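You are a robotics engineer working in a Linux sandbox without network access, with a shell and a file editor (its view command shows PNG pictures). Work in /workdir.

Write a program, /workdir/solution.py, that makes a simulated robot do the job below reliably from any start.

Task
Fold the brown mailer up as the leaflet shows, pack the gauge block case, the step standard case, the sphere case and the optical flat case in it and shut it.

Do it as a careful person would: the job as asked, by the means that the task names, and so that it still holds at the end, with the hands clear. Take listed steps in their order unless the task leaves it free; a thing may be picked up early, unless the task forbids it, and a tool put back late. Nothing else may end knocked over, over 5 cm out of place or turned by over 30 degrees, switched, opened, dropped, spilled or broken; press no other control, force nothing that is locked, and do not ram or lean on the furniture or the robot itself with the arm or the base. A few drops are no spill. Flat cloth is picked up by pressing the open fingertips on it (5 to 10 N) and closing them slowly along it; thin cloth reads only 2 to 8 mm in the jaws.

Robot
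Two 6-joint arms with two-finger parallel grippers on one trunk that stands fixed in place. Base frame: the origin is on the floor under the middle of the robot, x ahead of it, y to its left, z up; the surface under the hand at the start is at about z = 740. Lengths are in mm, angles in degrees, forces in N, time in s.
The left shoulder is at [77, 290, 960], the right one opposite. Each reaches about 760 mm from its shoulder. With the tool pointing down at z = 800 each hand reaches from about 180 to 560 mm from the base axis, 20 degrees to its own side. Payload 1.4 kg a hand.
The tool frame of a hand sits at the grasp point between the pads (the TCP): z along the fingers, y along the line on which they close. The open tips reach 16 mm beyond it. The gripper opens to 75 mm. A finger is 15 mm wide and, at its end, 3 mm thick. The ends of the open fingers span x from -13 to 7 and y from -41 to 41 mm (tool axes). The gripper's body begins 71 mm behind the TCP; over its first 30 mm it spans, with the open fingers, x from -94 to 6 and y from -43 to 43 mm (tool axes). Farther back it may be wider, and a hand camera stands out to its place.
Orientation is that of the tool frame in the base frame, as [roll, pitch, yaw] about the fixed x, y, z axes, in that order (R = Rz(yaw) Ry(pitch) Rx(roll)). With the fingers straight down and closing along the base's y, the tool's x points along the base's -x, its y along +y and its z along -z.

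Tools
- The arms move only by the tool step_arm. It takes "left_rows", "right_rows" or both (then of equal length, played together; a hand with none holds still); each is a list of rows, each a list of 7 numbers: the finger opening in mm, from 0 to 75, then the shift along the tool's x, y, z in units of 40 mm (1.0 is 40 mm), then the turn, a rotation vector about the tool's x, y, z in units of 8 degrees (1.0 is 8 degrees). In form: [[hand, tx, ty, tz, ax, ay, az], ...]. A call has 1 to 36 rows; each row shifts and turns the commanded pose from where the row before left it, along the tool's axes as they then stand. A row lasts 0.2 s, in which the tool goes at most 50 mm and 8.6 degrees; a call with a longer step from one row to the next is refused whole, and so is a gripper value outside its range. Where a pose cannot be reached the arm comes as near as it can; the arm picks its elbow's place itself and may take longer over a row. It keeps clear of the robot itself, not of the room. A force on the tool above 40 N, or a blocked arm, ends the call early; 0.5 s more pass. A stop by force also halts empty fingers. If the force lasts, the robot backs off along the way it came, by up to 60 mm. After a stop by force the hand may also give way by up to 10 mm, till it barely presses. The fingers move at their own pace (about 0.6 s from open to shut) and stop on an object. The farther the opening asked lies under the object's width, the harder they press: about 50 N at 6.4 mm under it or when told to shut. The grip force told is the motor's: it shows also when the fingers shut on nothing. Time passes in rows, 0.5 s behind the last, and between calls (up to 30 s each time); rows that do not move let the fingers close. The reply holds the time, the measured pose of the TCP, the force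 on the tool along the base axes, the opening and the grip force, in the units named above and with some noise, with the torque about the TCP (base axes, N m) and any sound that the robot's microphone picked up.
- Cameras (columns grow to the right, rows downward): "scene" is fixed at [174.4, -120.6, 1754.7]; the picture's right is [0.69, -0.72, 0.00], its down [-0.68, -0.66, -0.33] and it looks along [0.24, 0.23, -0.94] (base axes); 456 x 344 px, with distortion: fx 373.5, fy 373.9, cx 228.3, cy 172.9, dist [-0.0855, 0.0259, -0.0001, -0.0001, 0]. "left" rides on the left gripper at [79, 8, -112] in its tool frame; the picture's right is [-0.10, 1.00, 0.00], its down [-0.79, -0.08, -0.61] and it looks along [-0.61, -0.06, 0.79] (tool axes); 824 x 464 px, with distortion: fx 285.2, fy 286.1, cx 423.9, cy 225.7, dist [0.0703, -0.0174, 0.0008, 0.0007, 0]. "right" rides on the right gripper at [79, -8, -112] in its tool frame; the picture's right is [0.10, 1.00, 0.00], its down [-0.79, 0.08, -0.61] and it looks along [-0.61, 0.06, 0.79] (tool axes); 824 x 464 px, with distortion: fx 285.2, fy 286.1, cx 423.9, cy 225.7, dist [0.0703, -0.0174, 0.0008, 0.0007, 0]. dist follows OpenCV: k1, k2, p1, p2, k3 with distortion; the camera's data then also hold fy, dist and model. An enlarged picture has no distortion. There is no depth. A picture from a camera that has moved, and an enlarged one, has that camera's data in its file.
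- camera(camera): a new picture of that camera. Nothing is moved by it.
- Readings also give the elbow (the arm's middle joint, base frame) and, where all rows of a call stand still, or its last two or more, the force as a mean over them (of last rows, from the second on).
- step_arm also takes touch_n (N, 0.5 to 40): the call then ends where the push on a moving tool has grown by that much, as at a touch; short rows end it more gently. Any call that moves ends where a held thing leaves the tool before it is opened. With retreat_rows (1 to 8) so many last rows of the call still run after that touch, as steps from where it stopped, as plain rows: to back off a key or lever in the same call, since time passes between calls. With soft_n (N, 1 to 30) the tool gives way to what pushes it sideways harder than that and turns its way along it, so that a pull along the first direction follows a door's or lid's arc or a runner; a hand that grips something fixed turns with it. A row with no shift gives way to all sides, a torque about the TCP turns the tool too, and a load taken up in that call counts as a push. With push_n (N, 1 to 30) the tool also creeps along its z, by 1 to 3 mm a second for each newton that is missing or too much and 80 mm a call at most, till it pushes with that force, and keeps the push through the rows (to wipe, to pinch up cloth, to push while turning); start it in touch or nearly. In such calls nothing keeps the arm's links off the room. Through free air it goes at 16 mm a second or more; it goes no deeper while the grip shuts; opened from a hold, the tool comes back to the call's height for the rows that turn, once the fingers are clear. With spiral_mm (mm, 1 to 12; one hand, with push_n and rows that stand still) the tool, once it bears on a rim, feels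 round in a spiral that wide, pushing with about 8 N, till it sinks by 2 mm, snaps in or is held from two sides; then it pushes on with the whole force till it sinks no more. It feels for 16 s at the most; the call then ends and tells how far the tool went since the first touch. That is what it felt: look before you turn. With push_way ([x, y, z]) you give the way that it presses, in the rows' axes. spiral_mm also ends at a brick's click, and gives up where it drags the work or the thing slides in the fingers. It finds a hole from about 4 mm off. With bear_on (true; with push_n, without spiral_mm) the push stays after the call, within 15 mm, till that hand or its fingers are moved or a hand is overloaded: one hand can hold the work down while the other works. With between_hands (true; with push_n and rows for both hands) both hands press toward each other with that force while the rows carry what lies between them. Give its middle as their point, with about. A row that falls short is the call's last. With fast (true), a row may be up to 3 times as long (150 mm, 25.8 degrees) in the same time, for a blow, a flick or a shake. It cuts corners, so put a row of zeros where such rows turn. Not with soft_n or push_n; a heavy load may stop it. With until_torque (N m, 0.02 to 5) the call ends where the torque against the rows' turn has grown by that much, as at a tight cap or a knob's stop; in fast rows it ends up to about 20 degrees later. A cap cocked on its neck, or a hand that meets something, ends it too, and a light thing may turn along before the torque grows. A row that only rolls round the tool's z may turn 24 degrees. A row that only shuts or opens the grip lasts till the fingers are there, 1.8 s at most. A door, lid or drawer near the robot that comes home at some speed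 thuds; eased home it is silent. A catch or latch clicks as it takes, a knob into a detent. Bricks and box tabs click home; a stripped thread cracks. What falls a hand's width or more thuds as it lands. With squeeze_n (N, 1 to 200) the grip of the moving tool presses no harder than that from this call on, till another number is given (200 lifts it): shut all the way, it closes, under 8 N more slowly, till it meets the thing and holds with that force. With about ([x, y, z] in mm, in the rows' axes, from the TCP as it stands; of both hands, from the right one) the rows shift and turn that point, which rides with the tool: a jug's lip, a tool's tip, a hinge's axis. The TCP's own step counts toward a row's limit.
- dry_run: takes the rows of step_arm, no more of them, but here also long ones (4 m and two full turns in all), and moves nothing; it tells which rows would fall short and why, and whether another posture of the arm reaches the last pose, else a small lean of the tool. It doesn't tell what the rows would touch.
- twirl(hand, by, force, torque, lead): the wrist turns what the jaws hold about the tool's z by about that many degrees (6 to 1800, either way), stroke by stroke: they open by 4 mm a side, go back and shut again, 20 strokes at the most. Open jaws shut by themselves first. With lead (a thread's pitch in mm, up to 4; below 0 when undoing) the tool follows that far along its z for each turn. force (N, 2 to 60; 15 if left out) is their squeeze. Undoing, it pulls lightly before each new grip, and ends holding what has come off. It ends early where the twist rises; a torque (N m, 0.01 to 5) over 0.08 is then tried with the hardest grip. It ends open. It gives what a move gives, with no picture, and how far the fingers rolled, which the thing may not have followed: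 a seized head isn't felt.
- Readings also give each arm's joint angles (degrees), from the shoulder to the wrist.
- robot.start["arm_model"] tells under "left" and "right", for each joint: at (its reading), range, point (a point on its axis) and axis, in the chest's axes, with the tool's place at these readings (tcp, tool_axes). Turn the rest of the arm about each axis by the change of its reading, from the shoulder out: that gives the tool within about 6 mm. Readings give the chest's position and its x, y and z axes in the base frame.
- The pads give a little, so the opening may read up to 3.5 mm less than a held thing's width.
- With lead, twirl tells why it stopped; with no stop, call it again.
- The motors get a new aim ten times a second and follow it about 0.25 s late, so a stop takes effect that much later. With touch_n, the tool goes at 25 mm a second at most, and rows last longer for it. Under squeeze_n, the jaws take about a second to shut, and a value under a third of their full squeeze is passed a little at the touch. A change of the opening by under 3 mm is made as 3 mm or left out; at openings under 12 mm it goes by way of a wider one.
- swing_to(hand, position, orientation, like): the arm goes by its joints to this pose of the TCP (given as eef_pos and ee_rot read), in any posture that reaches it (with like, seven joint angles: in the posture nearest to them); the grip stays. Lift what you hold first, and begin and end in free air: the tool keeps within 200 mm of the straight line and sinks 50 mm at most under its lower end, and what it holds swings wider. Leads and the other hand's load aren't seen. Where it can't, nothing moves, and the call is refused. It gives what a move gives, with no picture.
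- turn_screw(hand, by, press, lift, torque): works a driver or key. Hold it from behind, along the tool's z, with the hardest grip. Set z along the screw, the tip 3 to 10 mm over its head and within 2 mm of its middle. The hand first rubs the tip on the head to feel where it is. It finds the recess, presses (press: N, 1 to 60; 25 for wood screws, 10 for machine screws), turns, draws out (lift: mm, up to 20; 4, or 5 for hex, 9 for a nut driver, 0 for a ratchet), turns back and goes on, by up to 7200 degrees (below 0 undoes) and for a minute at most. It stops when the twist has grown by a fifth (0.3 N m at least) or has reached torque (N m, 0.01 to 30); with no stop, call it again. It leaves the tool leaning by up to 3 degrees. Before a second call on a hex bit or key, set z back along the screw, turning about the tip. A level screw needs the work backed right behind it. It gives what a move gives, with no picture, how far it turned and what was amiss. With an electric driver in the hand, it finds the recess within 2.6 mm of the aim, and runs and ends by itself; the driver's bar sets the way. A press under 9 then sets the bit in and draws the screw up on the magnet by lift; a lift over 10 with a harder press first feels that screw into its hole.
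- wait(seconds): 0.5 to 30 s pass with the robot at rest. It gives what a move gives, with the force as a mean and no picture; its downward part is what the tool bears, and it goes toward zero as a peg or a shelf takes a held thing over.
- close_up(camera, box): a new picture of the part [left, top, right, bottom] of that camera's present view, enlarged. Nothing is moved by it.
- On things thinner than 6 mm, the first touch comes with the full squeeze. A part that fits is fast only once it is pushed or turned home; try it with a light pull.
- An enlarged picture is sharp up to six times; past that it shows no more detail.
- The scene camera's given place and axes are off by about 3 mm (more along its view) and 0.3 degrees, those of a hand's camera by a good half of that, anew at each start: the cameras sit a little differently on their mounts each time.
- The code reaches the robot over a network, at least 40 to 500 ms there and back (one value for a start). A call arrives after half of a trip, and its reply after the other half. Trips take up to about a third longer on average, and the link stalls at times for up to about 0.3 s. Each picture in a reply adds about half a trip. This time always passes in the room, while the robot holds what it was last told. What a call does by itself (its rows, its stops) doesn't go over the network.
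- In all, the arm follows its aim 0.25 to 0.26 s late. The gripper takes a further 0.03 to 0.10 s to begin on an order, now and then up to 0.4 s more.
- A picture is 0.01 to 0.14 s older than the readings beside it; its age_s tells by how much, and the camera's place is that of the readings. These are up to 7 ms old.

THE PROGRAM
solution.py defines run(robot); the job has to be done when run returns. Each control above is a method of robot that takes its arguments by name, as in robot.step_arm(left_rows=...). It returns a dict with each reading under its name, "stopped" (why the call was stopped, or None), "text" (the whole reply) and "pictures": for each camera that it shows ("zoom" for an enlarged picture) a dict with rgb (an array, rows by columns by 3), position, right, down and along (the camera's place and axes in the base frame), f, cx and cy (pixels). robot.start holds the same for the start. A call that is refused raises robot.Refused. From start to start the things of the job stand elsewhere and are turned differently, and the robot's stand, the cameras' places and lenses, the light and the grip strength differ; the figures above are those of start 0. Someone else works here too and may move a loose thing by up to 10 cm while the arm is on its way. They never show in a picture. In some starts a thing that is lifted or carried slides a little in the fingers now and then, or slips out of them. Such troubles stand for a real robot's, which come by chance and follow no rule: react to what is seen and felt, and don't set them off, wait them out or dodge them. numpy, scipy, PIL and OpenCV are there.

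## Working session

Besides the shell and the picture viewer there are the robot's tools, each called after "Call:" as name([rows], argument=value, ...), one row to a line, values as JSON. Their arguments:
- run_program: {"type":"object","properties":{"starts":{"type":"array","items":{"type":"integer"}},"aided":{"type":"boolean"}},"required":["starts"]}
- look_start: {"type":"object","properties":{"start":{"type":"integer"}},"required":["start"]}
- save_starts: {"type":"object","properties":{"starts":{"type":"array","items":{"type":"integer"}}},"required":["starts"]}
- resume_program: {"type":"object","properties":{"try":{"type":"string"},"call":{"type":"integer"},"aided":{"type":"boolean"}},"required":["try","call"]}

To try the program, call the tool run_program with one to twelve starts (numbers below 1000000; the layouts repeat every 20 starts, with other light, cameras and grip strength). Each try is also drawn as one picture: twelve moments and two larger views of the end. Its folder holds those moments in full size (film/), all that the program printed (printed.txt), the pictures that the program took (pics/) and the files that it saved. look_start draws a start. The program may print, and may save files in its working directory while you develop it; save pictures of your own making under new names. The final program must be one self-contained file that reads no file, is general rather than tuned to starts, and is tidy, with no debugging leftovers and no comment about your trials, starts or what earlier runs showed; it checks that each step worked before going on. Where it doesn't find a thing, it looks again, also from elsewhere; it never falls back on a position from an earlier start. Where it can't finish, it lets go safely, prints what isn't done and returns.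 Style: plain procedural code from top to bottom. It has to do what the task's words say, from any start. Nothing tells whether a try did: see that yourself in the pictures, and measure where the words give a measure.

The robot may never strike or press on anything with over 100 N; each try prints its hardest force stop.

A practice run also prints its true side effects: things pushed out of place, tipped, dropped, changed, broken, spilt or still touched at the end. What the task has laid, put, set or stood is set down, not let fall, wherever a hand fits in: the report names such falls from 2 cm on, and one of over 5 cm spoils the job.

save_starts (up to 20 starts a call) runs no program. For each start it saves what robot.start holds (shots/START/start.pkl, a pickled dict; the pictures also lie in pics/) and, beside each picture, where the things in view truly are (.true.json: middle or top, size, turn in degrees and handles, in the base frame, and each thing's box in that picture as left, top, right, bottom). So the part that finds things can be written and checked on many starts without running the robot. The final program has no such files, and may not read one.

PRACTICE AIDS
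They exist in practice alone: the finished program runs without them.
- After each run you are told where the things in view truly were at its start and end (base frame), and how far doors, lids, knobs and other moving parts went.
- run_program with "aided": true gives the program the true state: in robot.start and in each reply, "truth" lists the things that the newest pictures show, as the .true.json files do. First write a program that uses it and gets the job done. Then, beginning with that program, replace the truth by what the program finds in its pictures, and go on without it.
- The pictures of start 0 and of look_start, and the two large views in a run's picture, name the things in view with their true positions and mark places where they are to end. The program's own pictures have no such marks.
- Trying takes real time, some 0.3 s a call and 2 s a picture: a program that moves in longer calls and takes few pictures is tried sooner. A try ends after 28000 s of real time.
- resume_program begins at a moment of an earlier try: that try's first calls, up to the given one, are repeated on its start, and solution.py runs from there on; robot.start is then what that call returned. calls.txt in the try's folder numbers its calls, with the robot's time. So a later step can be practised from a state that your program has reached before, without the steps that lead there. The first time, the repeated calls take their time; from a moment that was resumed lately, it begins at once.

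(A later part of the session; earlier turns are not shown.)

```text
truly, parts that move: brown mailer front wall turns from 90 (shut) to 0 (open) degrees: 0 at the start, 0 to 138.7 on the way, 88.3 at the end; brown mailer left front ear turns from 90 (shut) to 0 (open) degrees: -0 at the start, -10.4 to 155.2 on the way, 91.5 at the end; brown mailer right inner wall turns from 90 (shut) to 0 (open) degrees: 0 at the start, -5.8 to 116.6 on the way, 98.4 at the end; brown mailer right wall top turns from 90 (shut) to 0 (open) degrees: 0 at the start, -0.3 to 95.2 on the way, 80.8 at the end; brown mailer right outer wall turns from 90 (shut) to 0 (open) degrees: -0 at the start, -0.1 to 91.9 on the way, 89.6 at the end; brown mailer right front ear turns from 90 (shut) to 0 (open) degrees: -0 at the start, -8.1 to 152.2 on the way, 89.5 at the end; brown mailer left outer wall turns from 90 (shut) to 0 (open) degrees: -0 at the start, -0 to 54.3 on the way, 9.1 at the end; brown mailer left wall top turns from 90 (shut) to 0 (open) degrees: 0 at the start, -6.8 to 101.8 on the way, 6 at the end
 STOPPED 497 stopped in row 3 (right hand): the held thing left the tool; the commanded pose is now the measured one
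 STOPPED 500 stopped in row 1 (left hand): the force on the tool passed its limit at 40 N (the readings are from after the 
 STOPPED 532 stopped in row 1 (right hand): the held thing left the tool; the commanded pose is now the measured one
 STOPPED 648 stopped in row 3 (left hand): the held thing left the tool; the commanded pose is now the measured one
FAILED 684 the mailer was lost from sight, or is out of shape 0@0 1@44 2@189 3@267 4@306 5@415 6@464 7@612

start 44: the program ran to its end; ended at 1610 s after 857 calls; force stops 1, the hardest at 40 N; side effects: none; picture: runs/087_start44/film.png
truly, at the start (base frame, mm): brown mailer middle [409.0, 10.0, 741.0], turned -88.0 degrees; gauge block case middle [371.0, 354.0, 750.0], turned 110.0 degrees; brown mailer inside top [413.0, 10.0, 743.0], turned -88.0 degrees; step standard case middle [445.0, 391.0, 749.0], turned 45.0 degrees; sphere case middle [321.0, -342.0, 752.0], turned 1.0 degrees; optical flat case middle [535.0, -208.0, 749.0], turned -69.0 degrees; brown mailer left inner wall middle [401.0, 191.0, 741.0], turned to 0.0 degrees (shut 90.0, open 0.0); brown mailer left wall top middle [403.0, 160.0, 741.0], turned to 0.0 degrees (shut 90.0, open 0.0); brown mailer left front ear middle [323.0, 115.0, 741.0], turned to -0.0 degrees (shut 90.0, open 0.0); brown mailer left outer wall middle [404.0, 127.0, 741.0], turned to -0.0 degrees (shut 90.0, open 0.0); brown mailer right front ear middle [332.0, -102.0, 741.0], turned to -0.0 degrees (shut 90.0, open 0.0); brown mailer right outer wall middle [414.0, -108.0, 741.0], turned to -0.0 degrees (shut 90.0, open 0.0); brown mailer right wall top middle [415.0, -140.0, 741.0], turned to 0.0 degrees (shut 90.0, open 0.0);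 brown mailer right inner wall middle [417.0, -172.0, 741.0], turned to 0.0 degrees (shut 90.0, open 0.0); brown mailer front wall middle [326.0, 6.0, 741.0], turned to 0.0 degrees (shut 90.0, open 0.0); brown mailer left back ear middle [486.0, 122.0, 741.0], turned to 0.0 degrees (shut 90.0, open 0.0)
truly, at the end (base frame, mm): brown mailer middle [397.0, -24.0, 741.0], turned -88.0 degrees; gauge block case middle [379.0, 8.0, 753.0], turned 92.0 degrees; optical flat case middle [366.0, -69.0, 752.0], turned -87.0 degrees; brown mailer left wall top middle [394.0, 61.0, 800.0], turned to 82.0 degrees (shut 90.0, open 0.0); brown mailer right wall top middle [401.0, -109.0, 800.0], turned to 87.6 degrees (shut 90.0, open 0.0); brown mailer left lid wing middle [392.0, 53.0, 789.0], turned to 90.8 degrees (shut 90.0, open 0.0); brown mailer right lid wing middle [398.0, -100.0, 789.0], turned to 91.3 degrees (shut 90.0, open 0.0); brown mailer left outer wall middle [394.0, 65.0, 771.0], turned to 89.6 degrees (shut 90.0, open 0.0); brown mailer right outer wall middle [401.0, -112.0, 771.0], turned to 89.5 degrees (shut 90.0, open 0.0); brown mailer left inner wall middle [394.0, 58.0, 772.0], turned to 97.2 degrees (shut 90.0, open 0.0); brown mailer lid middle [399.0, -24.0, 810.0], turned to 78.3 degrees (shut 90.0, open 0.0); brown mailer tuck flap middle [347.0, -26.0, 794.0], turned to 98.8 degrees (shut 90.0, open 0.0); blue lens middle [365.0, -420.0, 750.0], turned -90.0 degrees; brown mailer front wall middle [343.0, -26.0, 770.0], turned to 89.4 degrees (shut 90.0, open 0.0); red stop ring middle [445.0, -420.0, 750.0], turned -90.0 degrees; brown mailer back wall middle [451.0, -22.0, 771.0], turned to 90.5 degrees (shut 90.0, open 0.0)
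truly, parts that move: brown mailer left inner wall turns from 90 (shut) to 0 (open) degrees: 0 at the start, -9.3 to 106 on the way, 97.2 at the end; brown mailer left wall top turns from 90 (shut) to 0 (open) degrees: 0 at the start, -0.1 to 103.9 on the way, 82 at the end; brown mailer left front ear turns from 90 (shut) to 0 (open) degrees: -0 at the start, -10.3 to 147.5 on the way, 89.5 at the end; brown mailer left outer wall turns from 90 (shut) to 0 (open) degrees: -0 at the start, -0 to 90.4 on the way, 89.6 at the end; brown mailer right front ear turns from 90 (shut) to 0 (open) degrees: -0 at the start, -7.2 to 152.2 on the way, 89.5 at the end; brown mailer right outer wall turns from 90 (shut) to 0 (open) degrees: -0 at the start, -0.1 to 91.3 on the way, 89.5 at the end; brown mailer right wall top turns from 90 (shut) to 0 (open) degrees: 0 at the start, -0.3 to 106.3 on the way, 87.6 at the end; brown mailer right inner wall turns from 90 (shut) to 0 (open) degrees: 0 at the start, -3.7 to 112.3 on the way, 91.7 at the end
 STOPPED 422 stopped in row 1 (left hand): the force on the tool passed its limit at 40 N (the readings are from after the 
 STOPPED 517 stopped in row 6 (left hand): the held thing left the tool; the commanded pose is now the measured one
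 STOPPED 764 stopped in row 4 (left hand): the held thing left the tool; the commanded pose is now the measured one
 STOPPED 769 stopped in row 4 (left hand): the held thing left the tool; the commanded pose is now the measured one
 STOPPED 774 stopped in row 3 (left hand): the held thing left the tool; the commanded pose is now the measured one
FAILED 857 the lid is not shut 0@0 1@52 2@131 3@216 4@261 5@338 6@387 7@479 8@534 9@579 10@603 11@630 12@654 13@715 14@740
```

```bash
cd /workdir; awk '/===== 14/{p=1} p' runs/087_start44/log.txt | cut -c1-190 | head -75
```

```text
===== 14 shutting the lid call 740
#741 hold_rim r(-22,-95,66) e(-2,1,2) F(0,-0,0) o0.0 g39 
#742 GLANCE (1.1,1.5,0.2) True
#743 hold_rim r(-21,-93,62) e(-2,1,1) F(-0,0,-0) o0.0 g39 
#745 hold_rim r(-17,-82,62) e(2,0,1) F(-0,0,-4) o0.0 g39 
#746 <genexpr> r(-17,-82,62) e(2,1,0) F(-1,-2,-5) o0.0 g40 
#747 <genexpr> r(-17,-82,62) e(1,1,0) F(-2,-1,-14) o0.0 g39 
#748 lower_lid l(60,-21,193) e(-2,-1,2) F(2,-0,-1) o51.5 g0 
#749 lower_lid l(29,-19,175) e(2,1,-2) F(1,-0,0) o51.5 g0 lid=1
#750 lower_lid l(28,-20,170) e(3,-0,2) F(4,-2,-1) o51.5 g0 lid=3 tuck=78
#751 lower_lid l(26,-21,168) e(1,-1,1) F(-0,0,-2) o51.7 g0 tuck=82
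#752 lower_lid l(23,-21,165) e(1,-1,5) F(1,1,-4) o51.7 g0 lid=5 tuck=90
#753 lower_lid l(23,-22,163) e(-0,-2,3) F(2,-0,-2) o51.7 g1 tuck=97
#754 lower_lid l(20,-22,160) e(0,-2,3) F(-1,0,-3) o35.7 g1 lid=8 tuck=106
#755 lower_lid l(11,-22,155) e(-0,-2,6) F(1,0,-5) o35.7 g2 lid=12 tuck=110
#756 lower_lid l(9,-21,153) e(-3,-1,4) F(2,1,-5) o35.7 g1 lid=14 tuck=112
#757 lower_lid l(9,-21,153) e(-2,-1,4) F(1,-0,-8) o35.7 g2 
#758 lower_lid l(3,-16,126) e(7,4,-12) F(-0,2,-3) o35.9 g1 lid=10 tuck=137
#759 lower_lid l(2,-16,125) e(6,4,-12) F(-1,1,-2) o35.9 g2 
#760 lower_lid l(1,-18,125) e(5,2,-12) F(-0,1,1) o36.1 g3 
#761 lower_lid l(-8,-18,118) e(12,2,-4) F(-2,-0,-1) o35.9 g2 lid=17
#762 lower_lid l(-10,-17,118) e(10,3,-4) F(-4,0,-0) o36.3 g3 op(377,-57,12,0) sp(437,-49,15,-180) st(440,12,12,-4) tuck=135
#763 lower_lid l(-10,-17,118) e(10,3,-4) F(-4,-1,1) o36.3 g4 M(411,-15,1,-1) ga(394,17,13,178)
STOPPED 764 stopped in row 4 (left hand): the held thing left the tool; the commanded pose is now the measured one
#764 lower_lid l(0,-21,115) e(0,0,0) F(-0,-1,-1) o35.7 g1 lid=25 tuck=138
#765 lower_lid r(-18,-82,61) e(0,0,-1) F(-2,-4,-12) o0.0 g38 
#766 lower_lid l(-25,-17,105) e(7,3,1) F(-6,0,-1) o36.3 g3 M(409,-15,1,0) ga(391,17,13,-180) lid=31 op(375,-58,12,1) sp(435,-48,15,-179) st(436,13,12,-3) tuck=134
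#767 lower_lid l(-27,-17,104) e(5,3,0) F(-3,-2,-1) o36.3 g3 Rinn=96
#768 lower_lid l(-27,-17,104) e(5,3,-0) F(-2,-1,-2) o36.3 g3 
STOPPED 769 stopped in row 4 (left hand): the held thing left the tool; the commanded pose is now the measured one
#769 lower_lid l(-15,-21,102) e(0,0,0) F(-0,0,-1) o35.7 g1 lid=40 Rwin=94 tuck=135
#770 lower_lid r(-25,-85,57) e(-6,-2,-5) F(0,-4,-13) o0.0 g39 M(406,-21,1,2) ga(386,10,13,-178) lid=37 op(373,-66,12,3) Rinn=94 Rtop=86 Rwin=91 sp(433,-54,15,-176) st(432,8,12,-1)
#771 lower_lid l(-35,-23,91) e(4,-3,7) F(-3,-1,-1) o36.3 g3 lid=40 tuck=133
#772 lower_lid l(-37,-23,90) e(2,-3,5) F(-3,1,-1) o36.3 g3 lid=43
#773 lower_lid l(-38,-23,89) e(2,-3,5) F(-2,2,-1) o36.3 g4 
STOPPED 774 stopped in row 3 (left hand): the held thing left the tool; the commanded pose is now the measured one
#774 lower_lid l(-26,-26,93) e(0,0,0) F(1,0,-1) o35.9 g1 lid=50 op(376,-66,12,3) Rwin=97 sp(435,-52,15,-176)
#775 lower_lid r(-26,-84,57) e(-8,-2,-5) F(-1,-4,-12) o0.0 g39 Rinn=93 Rwin=92
#776 withdraw grip l 75.0 lid=35 sp(435,-54,15,-176) tuck=82
#777 withdraw l(-62,23,128) e(-4,-1,-2) F(-1,1,1) o74.9 g0 M(407,-21,1,4) lid=26 Rtop=87
#778 lift l(-61,23,167) e(-4,-1,-3) F(0,-0,1) o74.9 g0 r(-21,-89,94) e(-3,-6,-8) F(-1,-0,2) o0.0 g39 op(375,-68,12,4)
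#779 survey l(-38,212,203) e(0,-1,-2) F(1,-0,1) o0.0 g41 r(-26,-221,201) e(-0,-4,-4) F(1,-0,1) o0.0 g39 
#783 FIT (404.5,-9.8,3.9) true(407,-22,4) dis 0.000 lid=21~0 tuck=84~1[81] Rwin=97~4[91] Lwin=97~4[91] back=95~0 front=90~0 0.7s
#784 hold_rim r(-20,-84,72) e(0,0,0) F(-1,1,0) o0.0 g40 back=91
#785 GLANCE (0.2,0.7,0.4) True
#786 hold_rim r(-20,-84,67) e(-0,-1,-1) F(1,0,-0) o0.0 g39 
#788 hold_rim r(-17,-84,62) e(2,-0,1) F(1,1,-3) o0.0 g40 
#789 <genexpr> r(-17,-84,62) e(2,-0,0) F(-1,-2,-5) o0.0 g39 
#790 <genexpr> r(-17,-84,61) e(2,-0,-0) F(1,-1,-15) o0.0 g39 
#791 lower_lid l(1,-23,161) e(-2,0,-1) F(3,-1,0) o51.7 g0 
#792 lower_lid l(-19,-20,146) e(2,-0,2) F(2,-0,-1) o51.7 g0 lid=27 tuck=86
#793 lower_lid l(-19,-20,141) e(1,0,1) F(2,0,-2) o51.9 g0 tuck=97
#794 lower_lid l(-18,-20,135) e(1,0,-0) F(1,-0,-3) o51.9 g1 lid=31 tuck=108
#795 lower_lid l(-20,-20,130) e(1,-0,-0) F(2,-0,-2) o35.9 g1 back=90 lid=34 tuck=113
#796 lower_lid l(-28,-20,119) e(-3,0,-0) F(2,1,-2) o35.9 g1 lid=42
#797 lower_lid l(-31,-19,102) e(1,1,-2) F(-0,2,-2) o35.9 g0 lid=44 tuck=121
#798 lower_lid l(-30,-19,88) e(9,1,4) F(1,-0,-3) o35.9 g1 lid=47 tuck=129
#799 lower_lid l(-32,-20,88) e(8,-0,4) F(0,-0,-2) o36.1 g1 
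#800 lower_lid l(-34,-21,87) e(5,-1,3) F(-0,1,-2) o36.3 g2 
#801 lower_lid l(-39,-21,71) e(3,-1,3) F(-1,-0,-2) o36.3 g2 lid=58 tuck=127
#802 lower_lid l(-40,-21,69) e(2,-1,2) F(-2,1,-3) o36.3 g3 lid=59
#803 withdraw grip r 0.0 
#804 withdraw r(-38,-105,101) e(3,2,1) F(-2,-0,0) o0.0 g39 
#805 lower_lid l(-24,-19,76) e(-11,1,-9) F(-3,-0,-4) o42.8 g0 M(400,-21,1,2) ga(381,10,13,-178) lid=76 op(368,-67,12,2) sp(428,-54,15,-177) st(427,8,12,-1) tuck=101
#806 lower_lid l(-24,-19,76) e(-11,1,-9) F(-1,-1,-4) o42.8 g0 
#807 lower_lid l(-23,-18,75) e(-9,2,-9) F(1,-0,-0) o42.9 g0 
#808 lower_lid l(-10,-23,82) e(6,-3,4) F(0,-0,-1) o59.9 g0 back=91 M(398,-23,1,2) ga(379,9,13,-178) lid=65 op(366,-69,12,3) sp(426,-56,15,-177) st(425,6,12,-1) tuck=104
#809 lower_lid l(-10,-23,83) e(6,-3,4) F(-3,3,-0) o60.0 g1 
#810 lower_lid l(-12,-23,82) e(4,-3,4) F(0,0,-2) o60.0 g0 
#811 lower_lid l(-20,-22,69) e(-2,-2,4) F(0,-1,-4) o64.0 g0 lid=81 tuck=97
#812 lower_lid l(-19,-22,69) e(-1,-2,4) F(-1,-1,-5) o64.0 g0 
#813 lower_lid l(-18,-21,69) e(-0,-1,4) F(-0,1,-6) o64.0 g0 
#814 lower_lid l(-11,-22,67) e(7,-2,5) F(-0,-1,-8) o64.0 g0 
#816 lower_lid l(-16,-19,73) e(0,1,-2) F(0,-0,0) o64.0 g0 lid=78 tuck=100
#817 withdraw grip l 75.0 
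```

```bash
cd /workdir && awk '/===== 6/{p=1} p' runs/087_start34/log.txt | cut -c1-190 | head -150
```

```text
===== 6 the right side wall call 464
#465 hold l(-14,33,13) e(0,0,-1) F(-0,-0,-0) o0.0 g40 
#466 hold l(-14,33,3) e(-0,-0,-0) F(-2,0,-2) o0.0 g40 
#467 hold l(-15,32,1) e(-1,-1,-2) F(0,-0,-14) o0.0 g40 
#468 square_walls r(-39,-199,131) e(1,1,1) F(-1,-1,0) o0.0 g40 
#469 nudge_back r(117,-49,180) e(-2,1,-3) F(1,0,0) o74.4 g0 
#470 nudge_back r(-5,-50,183) e(10,-0,0) F(-1,-0,-0) o74.8 g0 back=92 lid=6
#471 nudge_back r(29,-169,198) e(-1,1,-2) F(1,0,0) o74.4 g0 back=81 lid=1
#472 square_walls r(-41,-200,130) e(-1,0,-0) F(-1,0,0) o74.4 g0 
#473 nudge_front r(-91,-66,36) e(-1,-1,-2) F(0,-1,-0) o0.0 g40 
#474 nudge_front r(-59,-64,39) e(2,1,1) F(1,1,-0) o0.0 g40 front=91
#475 nudge_front r(-95,-67,110) e(-0,-2,-0) F(0,0,1) o0.0 g40 front=82
#476 lift l(-15,35,102) e(-1,2,-1) F(-1,-0,1) o0.0 g40 
#477 survey l(-39,216,203) e(-0,1,-1) F(1,0,0) o0.0 g40 r(-26,-215,204) e(-0,1,-1) F(-0,1,0) o0.0 g40 
#479 FIT (405.0,-8.7,-1.3) true(399,-15,-1) dis 0.000 front=84~0 back=81~0 Rfrear=88~4[91] Rbaear=93~1[90] Lfrear=109~4[92] Lbaear=89~2[87] 0.6s
#480 hold l(-15,33,13) e(-1,0,-1) F(-0,0,-1) o0.0 g40 
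#481 hold l(-15,33,3) e(-1,-0,-0) F(-0,-1,-4) o0.0 g41 
#482 hold l(-17,30,1) e(-3,-3,-2) F(-2,-3,-19) o0.0 g40 
#483 pry r(-6,-179,51) e(-1,0,-2) F(2,1,-0) o74.8 g0 
#484 GLANCE (0.0,1.3,-0.0) True
#485 pry r(-6,-175,17) e(-1,2,-1) F(1,0,-1) o74.8 g0 
#488 pry r(-9,-214,0) e(-1,0,0) F(-1,-1,-5) o74.8 g0 
#489 pry r(-11,-172,56) e(-3,-12,-1) F(1,5,-8) o75.2 g0 Rinn=48 Rtop=21
#491 catch_side r(-13,-231,25) e(-1,-1,0) F(1,-0,-1) o74.8 g0 Rinn=26 Rtop=8
#492 catch_side l(-17,29,2) e(-3,-3,-1) F(1,-2,-18) o0.0 g40 
#493 catch_side r(-22,-228,8) e(-0,-0,-0) F(-0,-1,1) o50.0 g0 
#494 catch_side r(-23,-186,6) e(-1,-1,-1) F(-1,0,-1) o50.0 g0 
#495 catch_side r(-22,-179,43) e(-0,-3,-1) F(-1,1,1) o50.0 g0 Rinn=31 Rout=8 Rtop=12
#496 catch_side r(-22,-174,48) e(0,-2,-2) F(0,0,-0) o14.0 g0 Rinn=37 Rout=5 Rtop=15
STOPPED 497 stopped in row 3 (right hand): the held thing left the tool; the commanded pose is now the measured one
#497 catch_side r(-18,-179,45) e(0,0,0) F(0,0,1) o6.0 g0 M(400,-12,3,-1 t1) Rinn=31 Rtop=12
#498 catch_side l(-16,28,1) e(-2,-4,-2) F(0,-3,-16) o0.0 g40 back=79 M(399,-11,1,-1)
#499 catch_side r(-22,-173,48) e(0,-2,-2) F(-0,1,0) o6.4 g2 Rinn=34 Rout=7 Rtop=13
STOPPED 500 stopped in row 1 (left hand): the force on the tool passed its limit at 40 N (the readings are from after the stop); the commanded pose is now the measured one
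#500 catch_side r(-16,-181,45) e(0,0,0) F(-0,0,-0) o2.4 g52 M(402,-10,4,-1 t2) Lout=2 Rinn=26 Rout=4 Rtop=10
#501 withdraw grip r 30.4 M(402,-10,2,-1) Rout=2
#502 withdraw r(-46,-219,82) e(-2,4,2) F(1,-1,2) o30.4 g0 M(399,-8,1,-3)
#503 lift r(-44,-220,133) e(-0,3,2) F(-1,1,-0) o30.4 g0 
#504 lift l(-10,31,100) e(-5,4,-9) F(-0,1,1) o0.0 g0 
#505 survey l(-35,214,201) e(0,0,-4) F(0,-0,0) o0.0 g0 r(-27,-215,207) e(-2,0,2) F(1,1,1) o0.0 g37 
#509 FIT (405.8,-1.4,-3.2) true(399,-8,-3) dis 0.000 Rout=1~1 Rtop=8~8[10] Rinn=27~8[26] front=83~0 back=79~0 Rfrear=88~4[91] Rbaear=91~1 Lfrear=109~4[92] Lbaear=89~1[87] 1.1s
#510 hold l(-9,34,16) e(0,0,-0) F(-0,0,-1) o0.0 g0 
#511 hold l(-14,33,2) e(-0,0,-1) F(1,-0,-4) o0.0 g0 
#512 hold l(-16,32,2) e(-2,-1,-1) F(-1,-1,-15) o0.0 g0 
#513 square_walls r(-40,-201,130) e(-0,-1,0) F(-1,-1,-1) o0.0 g38 
#514 nudge_back r(91,-49,185) e(1,1,2) F(-2,1,0) o75.2 g0 
#515 nudge_back r(-6,-50,183) e(9,-0,0) F(-2,-0,1) o75.2 g0 back=92 lid=6 tuck=-2
#516 nudge_back r(29,-170,199) e(-1,0,-1) F(1,-1,-1) o75.2 g0 back=81 lid=1
#517 lift l(-15,34,102) e(-1,1,-1) F(2,-2,1) o0.0 g0 
#518 survey l(-48,215,204) e(-1,1,-0) F(1,0,-0) o0.0 g0 r(-17,-217,204) e(0,-1,-1) F(1,1,0) o0.0 g34 
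#520 FIT (404.9,-2.3,-3.9) true(399,-9,-3) dis 0.000 front=91~3 back=81~0 Rout=1~0 Rtop=8~3[10] Rinn=27~3[26] Rfrear=88~4[91] Rbaear=91~1[90] Lfrear=109~4[92] Lbaear=90~2[87] 0.7s
#521 hold l(-14,32,14) e(-0,-1,0) F(0,-1,-0) o0.0 g0 
#522 hold l(-15,32,3) e(-1,-1,0) F(-0,0,-2) o0.0 g0 
#523 hold l(-16,29,2) e(-2,-4,-1) F(-2,-5,-19) o0.0 g0 
#524 catch_side l(-16,30,2) e(-2,-3,-1) F(-0,-2,-15) o0.0 g0 
#525 catch_side r(-24,-228,8) e(-2,0,0) F(0,-1,-1) o49.6 g0 
#529 catch_side r(-22,-186,7) e(0,-1,0) F(-1,1,-1) o49.6 g0 
#530 catch_side r(-22,-178,42) e(-0,-2,-2) F(-1,1,0) o49.6 g0 Rinn=31 Rout=8 Rtop=12
#531 catch_side r(-22,-173,47) e(0,-1,-2) F(0,0,2) o13.6 g0 Rinn=36 Rout=5 Rtop=14
STOPPED 532 stopped in row 1 (right hand): the held thing left the tool; the commanded pose is now the measured one
#532 catch_side r(-17,-183,42) e(0,0,0) F(0,0,-0) o6.8 g0 M(400,-8,3,-3 t1) Rinn=27 Rout=3 Rtop=10
#533 catch_side l(-16,29,2) e(-2,-4,-1) F(-3,-2,-14) o0.0 g0 back=79 M(398,-7,1,-3) Rout=5
#534 catch_side r(-21,-173,48) e(1,-2,-1) F(-0,1,0) o7.2 g2 Rinn=37 Rtop=15
#535 catch_side r(-19,-179,43) e(3,-8,-6) F(1,5,-1) o2.4 g44 M(398,-5,1,-3) Rinn=25 Rout=7 Rtop=12
#536 crease_outer r(-20,-99,109) e(2,-2,12) F(3,5,-7) o2.4 g44 M(399,-3,1,-2) Rinn=9 Rout=75 Rtop=4
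#538 crease_outer r(-18,-149,88) e(4,1,13) F(3,6,-9) o2.4 g44 Rinn=-6 Rout=53
#539 crease_outer grip r 74.8 Rinn=1 Rout=42 Rtop=7
#540 crease_top r(-22,-124,45) e(0,1,2) F(0,0,-2) o74.8 g0 
#542 crease_top r(-22,-125,42) e(0,-0,-0) F(1,1,-2) o2.4 g52 Rout=44 Rtop=9
#543 crease_top r(-22,-117,50) e(0,7,5) F(-0,0,0) o2.4 g27 Rinn=6 Rout=55 Rtop=28
#544 crease_top r(-21,-138,24) e(1,5,2) F(-1,-1,-2) o2.8 g28 Rinn=10 Rout=21 Rtop=67
#545 crease_top r(-21,-140,9) e(1,6,5) F(0,0,-10) o2.4 g52 Rinn=14 Rout=6 Rtop=92
#547 crease_top r(-18,-135,116) e(0,-0,1) F(-0,0,1) o25.2 g0 Rinn=7 Rtop=55
#548 roll_side r(-19,-90,76) e(-1,0,-0) F(1,1,-1) o74.0 g0 Rinn=12 Rout=55 Rtop=72
#549 roll_side r(-20,-112,29) e(-2,4,3) F(0,1,-1) o60.8 g0 Rinn=15 Rout=57 Rtop=76
#550 roll_side r(-20,-101,40) e(-2,2,1) F(1,1,2) o49.2 g0 Rout=68
#551 roll_side r(-21,-90,46) e(-3,0,-0) F(-1,2,0) o35.2 g1 Rout=84 Rtop=71
#552 roll_side r(-20,-85,43) e(-2,5,6) F(1,3,-4) o31.2 g1 Rbaear=98 Rinn=20 Rout=90
#553 roll_side r(-19,-83,39) e(-1,6,11) F(4,6,-12) o28.0 g3 Rbaear=100 Rfrear=103 Rinn=56 Rout=92 Rtop=68
#554 roll_side r(-15,-84,22) e(3,6,6) F(-1,2,-4) o25.2 g2 Rbaear=94 Rfrear=93 Rinn=94 Rtop=64
#555 lock_side r(-14,-81,20) e(4,3,5) F(-0,-0,-0) o8.4 g40 Rbaear=90 Rfrear=90 Rinn=114 Rout=90 Rtop=66
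#556 lock_side r(-15,-82,20) e(3,3,5) F(-0,0,5) o8.4 g39 back=81 Rinn=117 Rtop=63
#557 lock_side r(-15,-82,20) e(3,3,5) F(0,-1,-1) o8.4 g39 
#558 lock_side r(-15,-82,20) e(3,3,5) F(1,-0,1) o8.4 g39 
#559 lock_side r(-15,-81,20) e(3,4,5) F(-0,-1,1) o16.4 g0 Rinn=109 Rtop=65
#560 lock_side r(-15,-82,20) e(3,3,5) F(0,-1,-1) o8.8 g27 Rinn=112 Rtop=68
#561 lock_side r(-18,-82,18) e(0,3,3) F(-1,-1,-19) o8.8 g27 M(397,-4,1,-2)
#562 lock_side r(-15,-82,19) e(3,3,4) F(2,-0,-1) o8.8 g27 
#563 lock_side r(-15,-82,20) e(3,3,5) F(1,-1,-1) o8.8 g27 
#564 lock_side r(-15,-83,20) e(3,2,5) F(1,-1,6) o8.8 g27 
#565 lock_side r(-15,-82,20) e(3,3,5) F(-1,-1,-1) o8.8 g27 
#566 lock_side r(-15,-82,20) e(3,3,5) F(-0,-0,-0) o8.8 g27 
#567 lock_side r(-16,-82,20) e(2,3,5) F(0,-1,-1) o16.0 g0 Rinn=107
#568 lock_side r(-16,-82,20) e(2,3,5) F(-0,-0,-1) o8.8 g26 Rinn=110 Rtop=70
#569 lock_side r(-19,-82,17) e(-1,3,2) F(-0,-1,-24) o8.8 g25 
#570 lock_side r(-16,-82,20) e(2,3,5) F(-0,-0,0) o8.8 g26 
#571 lock_side r(-16,-82,20) e(2,3,5) F(-1,-2,-1) o8.8 g26 
#572 lock_side r(-16,-82,19) e(2,2,4) F(0,0,6) o8.8 g26 
#573 lock_side r(-16,-82,19) e(2,3,4) F(-1,0,-2) o8.8 g25 
#574 lock_side r(-16,-82,19) e(2,3,4) F(-1,-0,-2) o8.8 g25 
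#575 lock_side r(-16,-82,20) e(2,3,5) F(-1,-0,0) o16.0 g0 
#576 lock_side r(-16,-82,19) e(2,3,4) F(-0,1,-1) o8.8 g23 
NOTE 577 right hand out of reach, approached as far as the arm can : row 11 (row 11: the arm would meet the robot's body; short by 11.0 mm and 2.0 degrees)
#578 lock_side r(-19,-82,17) e(-1,2,2) F(-0,-1,-24) o8.8 g24 Rinn=108 Rtop=72
#579 lock_side r(-16,-82,20) e(2,2,5) F(-0,-2,3) o8.8 g24 
#580 withdraw grip r 29.6 back=82
#581 withdraw r(-39,-81,81) e(6,4,10) F(-0,-0,-0) o29.6 g0 Rinn=106
#582 lift r(-41,-83,130) e(5,2,10) F(-0,-0,0) o29.6 g0 
#583 lift l(-20,34,96) e(-6,1,-7) F(-0,0,2) o0.0 g0 
#584 survey l(-51,214,201) e(-2,0,-3) F(0,-0,0) o0.0 g0 r(-16,-218,210) e(3,0,5) F(0,0,0) o0.0 g40 
#588 FIT (403.6,1.6,-2.6) true(397,-5,-2) dis 0.000 Rout=90~0[90] Rtop=82~30[73] Rinn=98~30[106] front=83~0 back=83~0 Rfrear=82~1[90] Rbaear=92~4 Lfrear=109~4[92] Lbaear=91~2[87] 1.3s
#589 hold l(-14,33,14) e(0,0,-0) F(-0,-0,-1) o0.0 g0 
#590 hold l(-14,33,3) e(0,-0,-0) F(-0,1,-3) o0.0 g0 
#591 hold l(-16,30,1) e(-2,-3,-2) F(-2,-3,-18) o0.0 g0 
#592 straddle_side r(-16,-86,75) e(2,-2,-0) F(-1,-0,0) o36.0 g0 
#593 straddle_side r(-18,-86,15) e(-0,-1,-0) F(-0,1,-0) o36.0 g0 
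#594 lock_side r(-18,-86,14) e(-0,-1,-1) F(-0,2,-1) o8.4 g52 M(396,-6,1,-2)
#595 lock_side r(-18,-86,14) e(-0,-2,-1) F(-0,1,5) o8.4 g52 
#596 lock_side r(-18,-86,14) e(-0,-1,-1) F(1,1,-1) o8.4 g52 
#597 lock_side r(-18,-86,14) e(-0,-1,-1) F(1,1,-1) o8.8 g14 
#598 lock_side r(-20,-85,11) e(-2,0,-4) F(-1,-2,-16) o9.6 g11 Rinn=103 Rtop=78
#599 lock_side r(-18,-86,11) e(-0,-1,-4) F(-0,0,0) o9.2 g11 
#600 lock_side r(-18,-86,11) e(-0,-1,-4) F(-2,0,-1) o8.4 g52 
#601 lock_side r(-19,-86,11) e(-1,-1,-4) F(-0,1,5) o8.4 g52 
#602 lock_side r(-19,-86,11) e(-1,-1,-4) F(-0,-0,0) o8.4 g52 
#603 lock_side r(-19,-86,11) e(-1,-1,-4) F(-0,1,1) o9.2 g14 
HEARD 604 click, click
#604 lock_side r(-22,-86,9) e(-4,-1,-6) F(-2,-1,-20) o9.2 g14 back=87 front=87 Rinn=99 Rtop=82
#605 lock_side r(-18,-86,10) e(-0,-2,-5) F(-0,-0,0) o9.2 g14 
#606 withdraw grip r 30.0 
#607 withdraw r(-44,-86,71) e(1,-2,1) F(-1,-1,0) o30.0 g0 
#608 lift r(-44,-86,121) e(1,-1,0) F(0,0,1) o30.0 g0 
#609 lift l(-15,33,102) e(-1,0,-1) F(0,1,1) o0.0 g0 
#610 survey l(-45,214,203) e(-0,-1,-1) F(1,0,0) o0.0 g0 r(-25,-218,204) e(-1,-1,-0) F(1,-0,0) o0.0 g39 
#612 FIT (403.4,0.2,-2.5) true(396,-6,-2) dis 0.000 back=88~0 Rout=90~0[90] Rtop=82~4[81] Rinn=98~4[99] front=89~0 Rfrear=84~1[90] Rbaear=92~4 Lfrear=109~4[92] Lbaear=92~2 0.7s
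===== 7 the left side wall call 612
#613 hold r(-14,-34,15) e(-1,-1,0) F(-0,1,-1) o0.0 g39 
#614 hold r(-14,-34,3) e(-0,-1,0) F(-0,-0,-3) o0.0 g39 
#615 hold r(-16,-32,3) e(-2,1,0) F(0,3,-21) o0.0 g39 
#616 pry l(-10,178,51) e(-0,-0,0) F(0,-1,-1) o75.2 g0 
#617 GLANCE (-0.6,-0.2,-0.1) True
#618 pry l(-10,176,16) e(0,-1,0) F(2,-0,-0) o75.2 g0 
#619 pry l(-9,214,-0) e(-1,-0,-0) F(-1,-0,-5) o74.8 g0 
#620 pry l(-11,161,59) e(-3,0,2) F(-1,-2,-2) o75.2 g0 Linn=71
#622 catch_side l(-13,230,24) e(-1,-0,-1) F(2,1,-0) o75.2 g0 Linn=40 Lout=0 Ltop=4
#623 catch_side r(-15,-32,3) e(-2,1,0) F(0,2,-17) o0.0 g40 
#624 catch_side l(-22,227,8) e(-0,-1,-0) F(1,2,-1) o50.0 g0 
#625 catch_side l(-23,185,6) e(-1,0,-1) F(0,-0,-1) o50.0 g0 
#626 catch_side l(-23,178,42) e(-1,2,-2) F(-1,-0,1) o50.0 g0 Linn=45 Lout=8 Ltop=7
#627 catch_side l(-23,172,48) e(-1,0,-2) F(1,0,-0) o14.0 g0 Linn=53 Lout=4 Ltop=10
```

```bash
cd /workdir && awk '/^#627/{p=1} p' runs/087_start34/log.txt | cut -c1-190 | head -70
```

```text
#627 catch_side l(-23,172,48) e(-1,0,-2) F(1,0,-0) o14.0 g0 Linn=53 Lout=4 Ltop=10
#628 catch_side l(-24,175,46) e(-2,4,-4) F(1,-2,-0) o8.0 g9 Linn=48
#629 catch_side l(-24,176,45) e(-2,4,-4) F(1,-3,-1) o8.0 g9 
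#630 withdraw grip l 30.0 Linn=45 Lout=2 Ltop=7
#631 withdraw l(-50,214,83) e(-1,-1,-1) F(1,0,0) o30.0 g0 Linn=40
#632 lift l(-49,215,133) e(-0,0,-1) F(-0,-0,1) o30.0 g0 
#633 lift r(-13,-34,103) e(-0,-1,0) F(-1,-0,2) o0.0 g40 
#634 survey l(-43,214,204) e(0,-1,-1) F(-0,-1,0) o0.0 g40 r(-25,-218,204) e(-0,-1,-0) F(1,-1,1) o0.0 g39 
#636 FIT (403.6,0.1,-2.6) true(397,-6,-2) dis 0.000 Lout=-0~1 Ltop=13~8[6] Linn=34~8[40] front=89~0 back=89~0 Lfrear=109~4[92] Lbaear=93~2 1.0s
#637 hold r(-14,-34,14) e(-0,-1,0) F(1,0,-0) o0.0 g39 
#638 hold r(-15,-35,4) e(-1,-2,1) F(0,-0,-3) o0.0 g39 
#639 hold r(-17,-32,3) e(-3,1,-0) F(0,3,-22) o0.0 g40 
#640 catch_side r(-16,-32,3) e(-2,1,0) F(2,2,-19) o0.0 g39 
#641 catch_side l(-24,227,7) e(-2,-1,-1) F(-0,-0,-1) o49.6 g0 
#645 catch_side l(-23,185,6) e(-1,-0,-1) F(0,-1,-0) o49.6 g0 
#646 catch_side l(-23,178,42) e(-1,2,-2) F(-0,-1,1) o50.0 g0 Linn=44 Lout=8
#647 catch_side l(-23,173,48) e(-1,2,-2) F(1,-0,0) o14.0 g0 Linn=52 Lout=4 Ltop=9
STOPPED 648 stopped in row 3 (left hand): the held thing left the tool; the commanded pose is now the measured one
#648 catch_side l(-17,181,44) e(0,0,0) F(1,-0,1) o6.4 g0 M(399,-10,3,-2 t1) Linn=42 Ltop=6
#649 catch_side r(-15,-31,3) e(-1,2,0) F(-1,2,-18) o0.0 g39 M(399,-10,1,-2)
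#650 catch_side l(-21,174,47) e(1,3,-3) F(-0,-1,1) o6.8 g2 Linn=46
#651 catch_side l(-19,183,41) e(3,11,-9) F(2,-7,1) o2.4 g47 M(399,-12,1,-2) Linn=33 Lout=6
#652 crease_outer l(-19,111,107) e(3,14,10) F(2,-6,-8) o2.4 g46 Linn=23 Ltop=4
#654 crease_outer l(-18,167,70) e(4,17,-5) F(2,-6,-4) o2.4 g45 Linn=30 Lout=26
#655 crease_outer grip l 74.8 
#656 crease_top l(-23,124,43) e(-1,-1,1) F(1,1,-1) o74.8 g0 
#659 crease_top l(-20,127,43) e(2,2,1) F(0,-3,-1) o2.4 g52 Linn=4 Lout=47
#660 crease_top l(-19,121,50) e(3,-3,5) F(2,-1,-3) o2.8 g28 Linn=9 Lout=54 Ltop=27
#661 crease_top l(-19,140,24) e(3,-2,2) F(1,-0,-2) o2.8 g28 Lout=20 Ltop=68
#662 crease_top l(-19,142,4) e(3,-4,0) F(-1,-2,-6) o2.4 g52 Lout=-0 Ltop=101
#664 crease_top l(-18,135,118) e(-0,-0,3) F(1,-0,0) o25.2 g0 Linn=22
#665 roll_side l(-20,88,73) e(-2,-2,-3) F(-1,-0,0) o74.4 g0 Linn=26 Lout=23 Ltop=60
#666 roll_side l(-20,124,22) e(-2,8,-4) F(2,-8,-2) o62.8 g13 Linn=40 Lout=32 Ltop=45
#667 roll_side l(-19,113,35) e(-1,10,-4) F(3,-7,-4) o58.4 g49 Linn=85 Lout=48 Ltop=-5
#668 roll_side l(-19,102,43) e(-1,13,-3) F(3,-9,-5) o58.4 g50 Lout=54 Ltop=-7
#669 roll_side l(-19,111,32) e(-1,22,-5) F(4,-13,-9) o58.4 g49 Linn=87 Lout=39 Ltop=14
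#670 withdraw grip l 58.4 
#671 withdraw l(-50,123,72) e(-4,1,-10) F(-6,6,9) o58.4 g49 M(386,6,17,5 t10) Linn=84 Lout=37 Ltop=3
#672 lift l(-54,126,113) e(-9,3,-19) F(-3,5,13) o58.4 g49 M(384,21,35,6 t22) Lout=32 Ltop=-3
#673 lift r(-21,-33,97) e(-7,-0,-6) F(-1,-0,1) o0.0 g39 M(392,18,48,6 t29) Lout=18 Ltop=4
#674 survey l(-38,232,205) e(2,2,0) F(0,-0,-0) o58.4 g48 r(-25,-217,202) e(-0,0,-3) F(0,-0,0) o0.0 g39 M(353,169,84,-33 t57) Lout=16 Ltop=15 lid=-1
#678 FIT (373.7,76.9,-10.4) true(353,169,-33) dis 0.481 Lout=31~19[16] Ltop=49~25[15] Linn=-5~26[84] front=89~30[88] back=90~0[88] Lfrear=109~4[92] Lbaear=93~4[87] 1.2s
#678 FIT (384.0,148.4,-52.6) true(353,169,-33) dis 0.237 Lout=52~3[16] Ltop=20~18[15] Linn=2~17[84] front=77~0[88] back=54~0[88] Lfrear=109~4[92] Lbaear=93~4[87] 1.1s
#679 survey l(-70,229,220) e(1,1,-0) F(-0,0,-1) o58.4 g48 r(-53,-221,222) e(2,-2,2) F(-1,-0,-0) o0.0 g39 M(323,184,91,-41 t65) Lout=12 Ltop=11
#681 FIT (323.3,119.6,0.4) true(323,184,-41) dis 0.370 Lout=66~1[12] Ltop=24~6[11] Linn=-1~6[84] front=89~30[88] back=86~0[88] Lfrear=109~4[92] Lbaear=93~4[87] 1.0s
#681 FIT (336.0,133.4,57.9) true(323,184,-41) dis 0.246 Lout=101~1[12] Ltop=60~30[11] Linn=5~30[84] front=101~4[88] back=82~1[88] Lfrear=109~30[92] Lbaear=93~30[87] 1.1s
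#682 survey l(-20,231,232) e(0,1,-2) F(1,0,1) o58.4 g48 r(-4,-218,234) e(1,-1,-1) F(-0,0,1) o0.0 g40 M(375,197,99,-50 t72) Lout=9 Ltop=6
#684 FIT (402.5,128.1,36.8) true(375,197,-50) dis 0.266 Lout=78~1[9] Ltop=44~18[6] Linn=-21~23[84] front=87~1[88] back=77~0[88] Lfrear=109~4[92] Lbaear=92~4[87] 1.4s
#684 FIT (397.6,141.9,42.4) true(375,197,-50) dis 0.256 Lout=97~2[9] Ltop=60~30[6] Linn=5~30[84] front=90~2[88] back=84~0[88] Lfrear=109~30[92] Lbaear=93~30[87] 1.1s
```

```bash
cd /workdir && awk '/^#817/{p=1} p' runs/087_start44/log.txt | cut -c1-190 | head -40; sed -n 375,516p dev/p4.py
```

```text
#817 withdraw grip l 75.0 
#818 withdraw l(-15,28,123) e(1,-1,-1) F(-0,-0,0) o75.0 g0 
#819 lift l(-16,30,163) e(-0,1,-1) F(2,1,0) o75.0 g0 r(-41,-107,141) e(-0,1,1) F(0,-1,0) o0.0 g39 
#820 survey l(-10,249,204) e(-0,0,-0) F(1,0,-0) o0.0 g37 r(-49,-214,205) e(-0,-1,1) F(0,-0,0) o0.0 g39 
#822 FIT (394.4,-11.4,2.5) true(397,-23,2) dis 0.000 lid=76~0 tuck=96~0 Rwin=97~4[91] Lwin=97~4[91] back=93~0 front=90~0 0.4s
#823 press_lid l(-3,16,99) e(-1,0,-1) F(0,0,-1) o0.0 g37 
#824 press_lid l(-33,1,69) e(-3,1,11) F(2,-3,-18) o0.0 g37 lid=82 tuck=97
#826 lift l(-31,2,157) e(-1,2,-1) F(2,-2,1) o0.0 g37 lid=76 tuck=100
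#827 survey l(-26,219,204) e(-1,2,-1) F(0,-0,1) o0.0 g36 r(-45,-216,206) e(-1,-1,2) F(-0,-0,-0) o0.0 g39 
#829 FIT (394.5,-11.0,2.5) true(397,-23,2) dis 0.000 lid=74~0 tuck=96~0 Rwin=97~4[91] Lwin=97~4[91] back=93~0 front=90~0 0.7s
#830 press_lid l(-30,-2,100) e(-0,-2,0) F(-1,-0,-1) o0.0 g37 
#831 press_lid l(-34,-0,69) e(-4,-0,11) F(2,-1,-19) o0.0 g37 lid=82 tuck=97
#833 lift l(-30,-1,157) e(0,-1,-1) F(1,-1,1) o0.0 g37 lid=78 tuck=99
#834 survey l(-25,219,203) e(0,1,-1) F(-2,1,0) o0.0 g37 r(-46,-216,206) e(-1,-1,2) F(-0,0,0) o0.0 g39 
#836 FIT (394.9,-11.9,2.4) true(397,-23,2) dis 0.000 lid=76~0 tuck=94~0 Rwin=97~4[91] Lwin=97~4[91] back=93~0 front=90~0 0.7s
#837 press_lid l(-30,-1,101) e(0,-1,1) F(-0,0,-0) o0.0 g37 
#838 press_lid l(-32,1,69) e(-2,1,11) F(1,-1,-19) o0.0 g36 lid=82 tuck=96
#840 lift l(-28,-1,157) e(2,-1,-1) F(1,-0,1) o0.0 g37 lid=78 tuck=99
#841 survey l(-24,217,203) e(2,-0,-1) F(3,-1,1) o0.0 g37 r(-45,-215,206) e(-1,-1,1) F(-1,-0,-0) o0.0 g39 
#843 FIT (394.7,-12.1,2.5) true(397,-23,2) dis 0.000 lid=76~0 tuck=95~0 Rwin=97~4[91] Lwin=97~4[91] back=93~0 front=90~0 0.9s
#844 press_lid l(-30,-1,98) e(0,-1,-2) F(-1,-0,0) o0.0 g37 
#845 press_lid l(-33,0,69) e(-3,0,11) F(1,-3,-19) o0.0 g37 lid=82 tuck=96
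#847 lift l(-30,-1,157) e(0,-1,-1) F(0,-2,1) o0.0 g37 lid=78 tuck=99
#848 survey l(-25,218,203) e(1,1,-2) F(1,-1,1) o0.0 g36 r(-45,-215,206) e(-1,-1,2) F(-0,1,0) o0.0 g39 
#850 FIT (395.1,-12.0,2.5) true(397,-24,2) dis 0.000 lid=77~0 tuck=95~0 Rwin=97~4[91] Lwin=97~4[91] back=93~0 front=90~0 0.7s
#851 press_lid l(-28,1,98) e(2,1,-2) F(-2,1,-0) o0.0 g37 
#852 press_lid l(-31,1,69) e(-1,1,11) F(1,-3,-20) o0.0 g36 lid=82 tuck=96
#854 lift l(-29,-1,156) e(1,-1,-2) F(1,-0,1) o0.0 g37 lid=78 tuck=99
#855 survey l(-23,217,202) e(3,-1,-2) F(-0,1,-0) o0.0 g36 r(-45,-215,206) e(-1,-1,2) F(1,-0,0) o0.0 g39 
#857 FIT (394.8,-12.3,2.5) true(397,-24,2) dis 0.000 lid=77~0 tuck=95~0 Rwin=97~4[91] Lwin=97~4[91] back=93~0 front=90~0 0.8s

def pinches(hand):
    return 1.2 < job.reply[hand + '_opening'] < 6


def flap_end(hand):
    """How far out and how high the end of a side flap lies."""
    _, v, w = carry(panel_frames(job.angles)[hand + ' inner'], (0, SIGN[hand] * 208, 0))
    return abs(v), w


def catch_side(hand):
    """Pries a side flap up if it lies flat, slips a finger under it and pinches its end. Tells whether it is caught."""
    arm, flat = job.arms[hand], flap_end(hand)[1] < 14
    if flat:
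        if not pry(hand, -8, 208, 150, (5, 10, 15, 22, 30, 40, 50, 60, 70, 80, 80), 15, 7.5, 2):
            return False
        move({hand: [by_side(hand, *s, u=-12) for s in ((170, 76, -25), (215, 58, -30), (230, 25, -40))]}, step=20)
    T, force, point = job.hold
    bear(OTHER[hand], (T, 0.8 * force, point))
    arm.grip = 50
    move({hand: [by_side(hand, 228, w, -58, u=-22) for w in ((8,) if flat else (120, 8))]})
    settle(hand)
    move({hand: by_side(hand, 185, 7, -58, u=-22)}, step=8)
    move({hand: [round_side(hand, angle, 98, roll, 0, 1) for angle, roll in ((12, -56), (26, -52))]}, step=12)
    for arm.grip in (14, 7, 0):
        work(hand, [round_side(hand, 30, 96, -52)] * 3, 12, squeeze_n=200)
    return pinches(hand)


def crease_outer(hand):
    """Creases the outer wall by the pinched end of its flap."""
    work(hand, [round_side(hand, angle, 96, angle - 90, 2.5) for angle in (42, 60, 75, 85, 85)], 12)
    job.robot.wait(seconds=5)
    work(hand, [round_side(hand, angle, 96, angle - 87, along) for angle, along in ((65, 1.5), (50, 0), (50, 0))], 12)
    set_grip(hand, 75)
    job.angles[hand + ' outer'] = 48


def crease_top(hand):
    """Takes the flap by its root and creases the wall's top. Tells whether the flap stayed in the fingers."""
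    arm, outer = job.arms[hand], angle_of(hand + ' outer')
    move({hand: round_side(hand, outer, 55, outer - 84)}, step=12)
    settle(hand)
    arm.grip = 0
    work(hand, [round_side(hand, outer, 55, outer - 84)] * 5, squeeze_n=200)
    if not pinches(hand):
        return False
    work(hand, [round_side(hand, 52, 55, -15, 1), round_side(hand, 50, 56, 0)], squeeze_n=25)
    work(hand, [round_side(hand, *s) for s in ((40, 57, 3, -1), (20, 58, 8, -3))])
    work(hand, [by_side(hand, *s, 0, 7, 0, -22) for s in ((146, 5, 12), (146.5, 4, 22), (146.5, 4, 22))], squeeze_n=200)
    job.robot.wait(seconds=10)
    creased, arm.grip = pinches(hand), 25
    work(hand, [by_side(hand, *s, finger=0) for s in ((145.5, 6, 15), (140, 40, 5), (135, 115, 0))], 15)
    job.angles.update(zip(side_creases(hand), (20, 60, 5)))
    return creased


def crease_side(hand):
    """Creases a side flap so that it will roll into a square wall. Tells whether that worked."""
    outer = angle_of(hand + ' outer')
    if outer > 32:
        job.arms[hand].grip = 75
        move({hand: [shifted(round_side(hand, outer, 140, outer - 84)[0], w * UP) for w in (40, 0)]})
    elif catch_side(hand):
        crease_outer(hand)
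    else:
        return False
    return crease_top(hand)


def roll_side(hand):
    """The inner finger pushes the flap in and the outer one slips under the wall and stands it up. Together they roll the
    flap over the ears into the box. Tells whether the fingers got down."""
    arm = job.arms[hand]
    height = np.clip(max(flap_end(hand)[1] - 9, 18 + 58 * cs(angle_of(hand + ' outer'))[1]), 58, 75)
    arm.grip = height
    move({hand: [by_side(hand, *s, -1) for s in ((178, 110, -40, 0, 0), (162, height, -54, 0, 0), (120, height, -54, 1, 0),
                                                 (90, height + 3, -54, 1.5, 0.5))]}, step=15)
    for v, w, roll, arm.grip, inward, down in (
            (116, 26, -53, 61, 2, 0.5), (103, 39, -45, 49, 2.5, 0.5), (89.7, 46, -40, 35, 2.5, 1),
            (89.7, 37, -36, 31, 2.5, 3), (89.7, 28, -20, 28, 2.5, 5), (89.7, 16, 0, 25, 2.5, 5)):
        work(hand, by_side(hand, v, w, roll, inward, down))
        if apart(where(hand), arm.aim)[0] > 19:
            return False
    return True


def straddle_side(hand):
    """Lowers the open fingers over a wall that is rolled already. Tells whether they got down."""
    job.arms[hand].grip = 36
    move({hand: [by_side(hand, 84.8, w, 0, finger=0) for w in (130, 75)]})
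    work(hand, [by_side(hand, 84.8, 15, 0, finger=0)] * 2)
    return apart(where(hand), job.arms[hand].aim)[0] < 19


def lock_side(hand):
    """Pinches a rolled wall flat and presses its tabs into their slots, till they click."""
    def pinch(down, squeeze):
        work(hand, [by_side(hand, 84.8, 15, 0, 0, down, 0)] * 5, squeeze_n=squeeze)

    arm = job.arms[hand]
    for squeeze, down in ((10, 20), (12, 24), (14, 28)):
        arm.grip = 0
        pinch(0, 200)
        if not 6 < job.reply[hand + '_opening'] < 14:
            return
        for step in ((-7, 200), (0, 200), (0, squeeze)):
            pinch(*step)
        if job.reply[hand + '_gripper_force'] > 24:
            for arm.grip in (16, job.reply[hand + '_opening'] - 1):
                pinch(0, squeeze)
        pinch(down, squeeze)
        pinch(0, squeeze)
        if job.heard.count('click') >= 2:
            return


def fold_side(hand):
    creases, job.heard, creased = side_creases(hand), '', False
    for attempt in range(7):
        bring_to(BOX_PLACE, 12 if attempt or job.locked else 0)
        square_walls(hand)
        hold_floor(OTHER[hand], 20, 3.5)
        with suppress(Upset):
            rolled = angle_of(creases[0]) > 80
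            creased = rolled or creased and angle_of(creases[1]) + angle_of(creases[2]) > 40 or crease_side(hand)
            if creased and (straddle_side if rolled else roll_side)(hand):
                job.angles.update(zip(creases, (90, 82, 98)))
                lock_side(hand)
        withdraw(hand, max(job.arms[hand].grip, 30), 62)
        lift(hand, by=50)
        lift(OTHER[hand])
        if 'click' in job.heard:
            job.angles.update(front=88, back=88)
            survey('back', creases[0])
            if angle_of(creases[0]) > 80:
                job.locked.update({f'{hand} {name}': angle for name, angle in LOCKED_SIDE.items()})
                return
        else:
            survey(*creases, 'front', 'back')
    raise Unfinished(f'the {hand} side wall did not lock')
```

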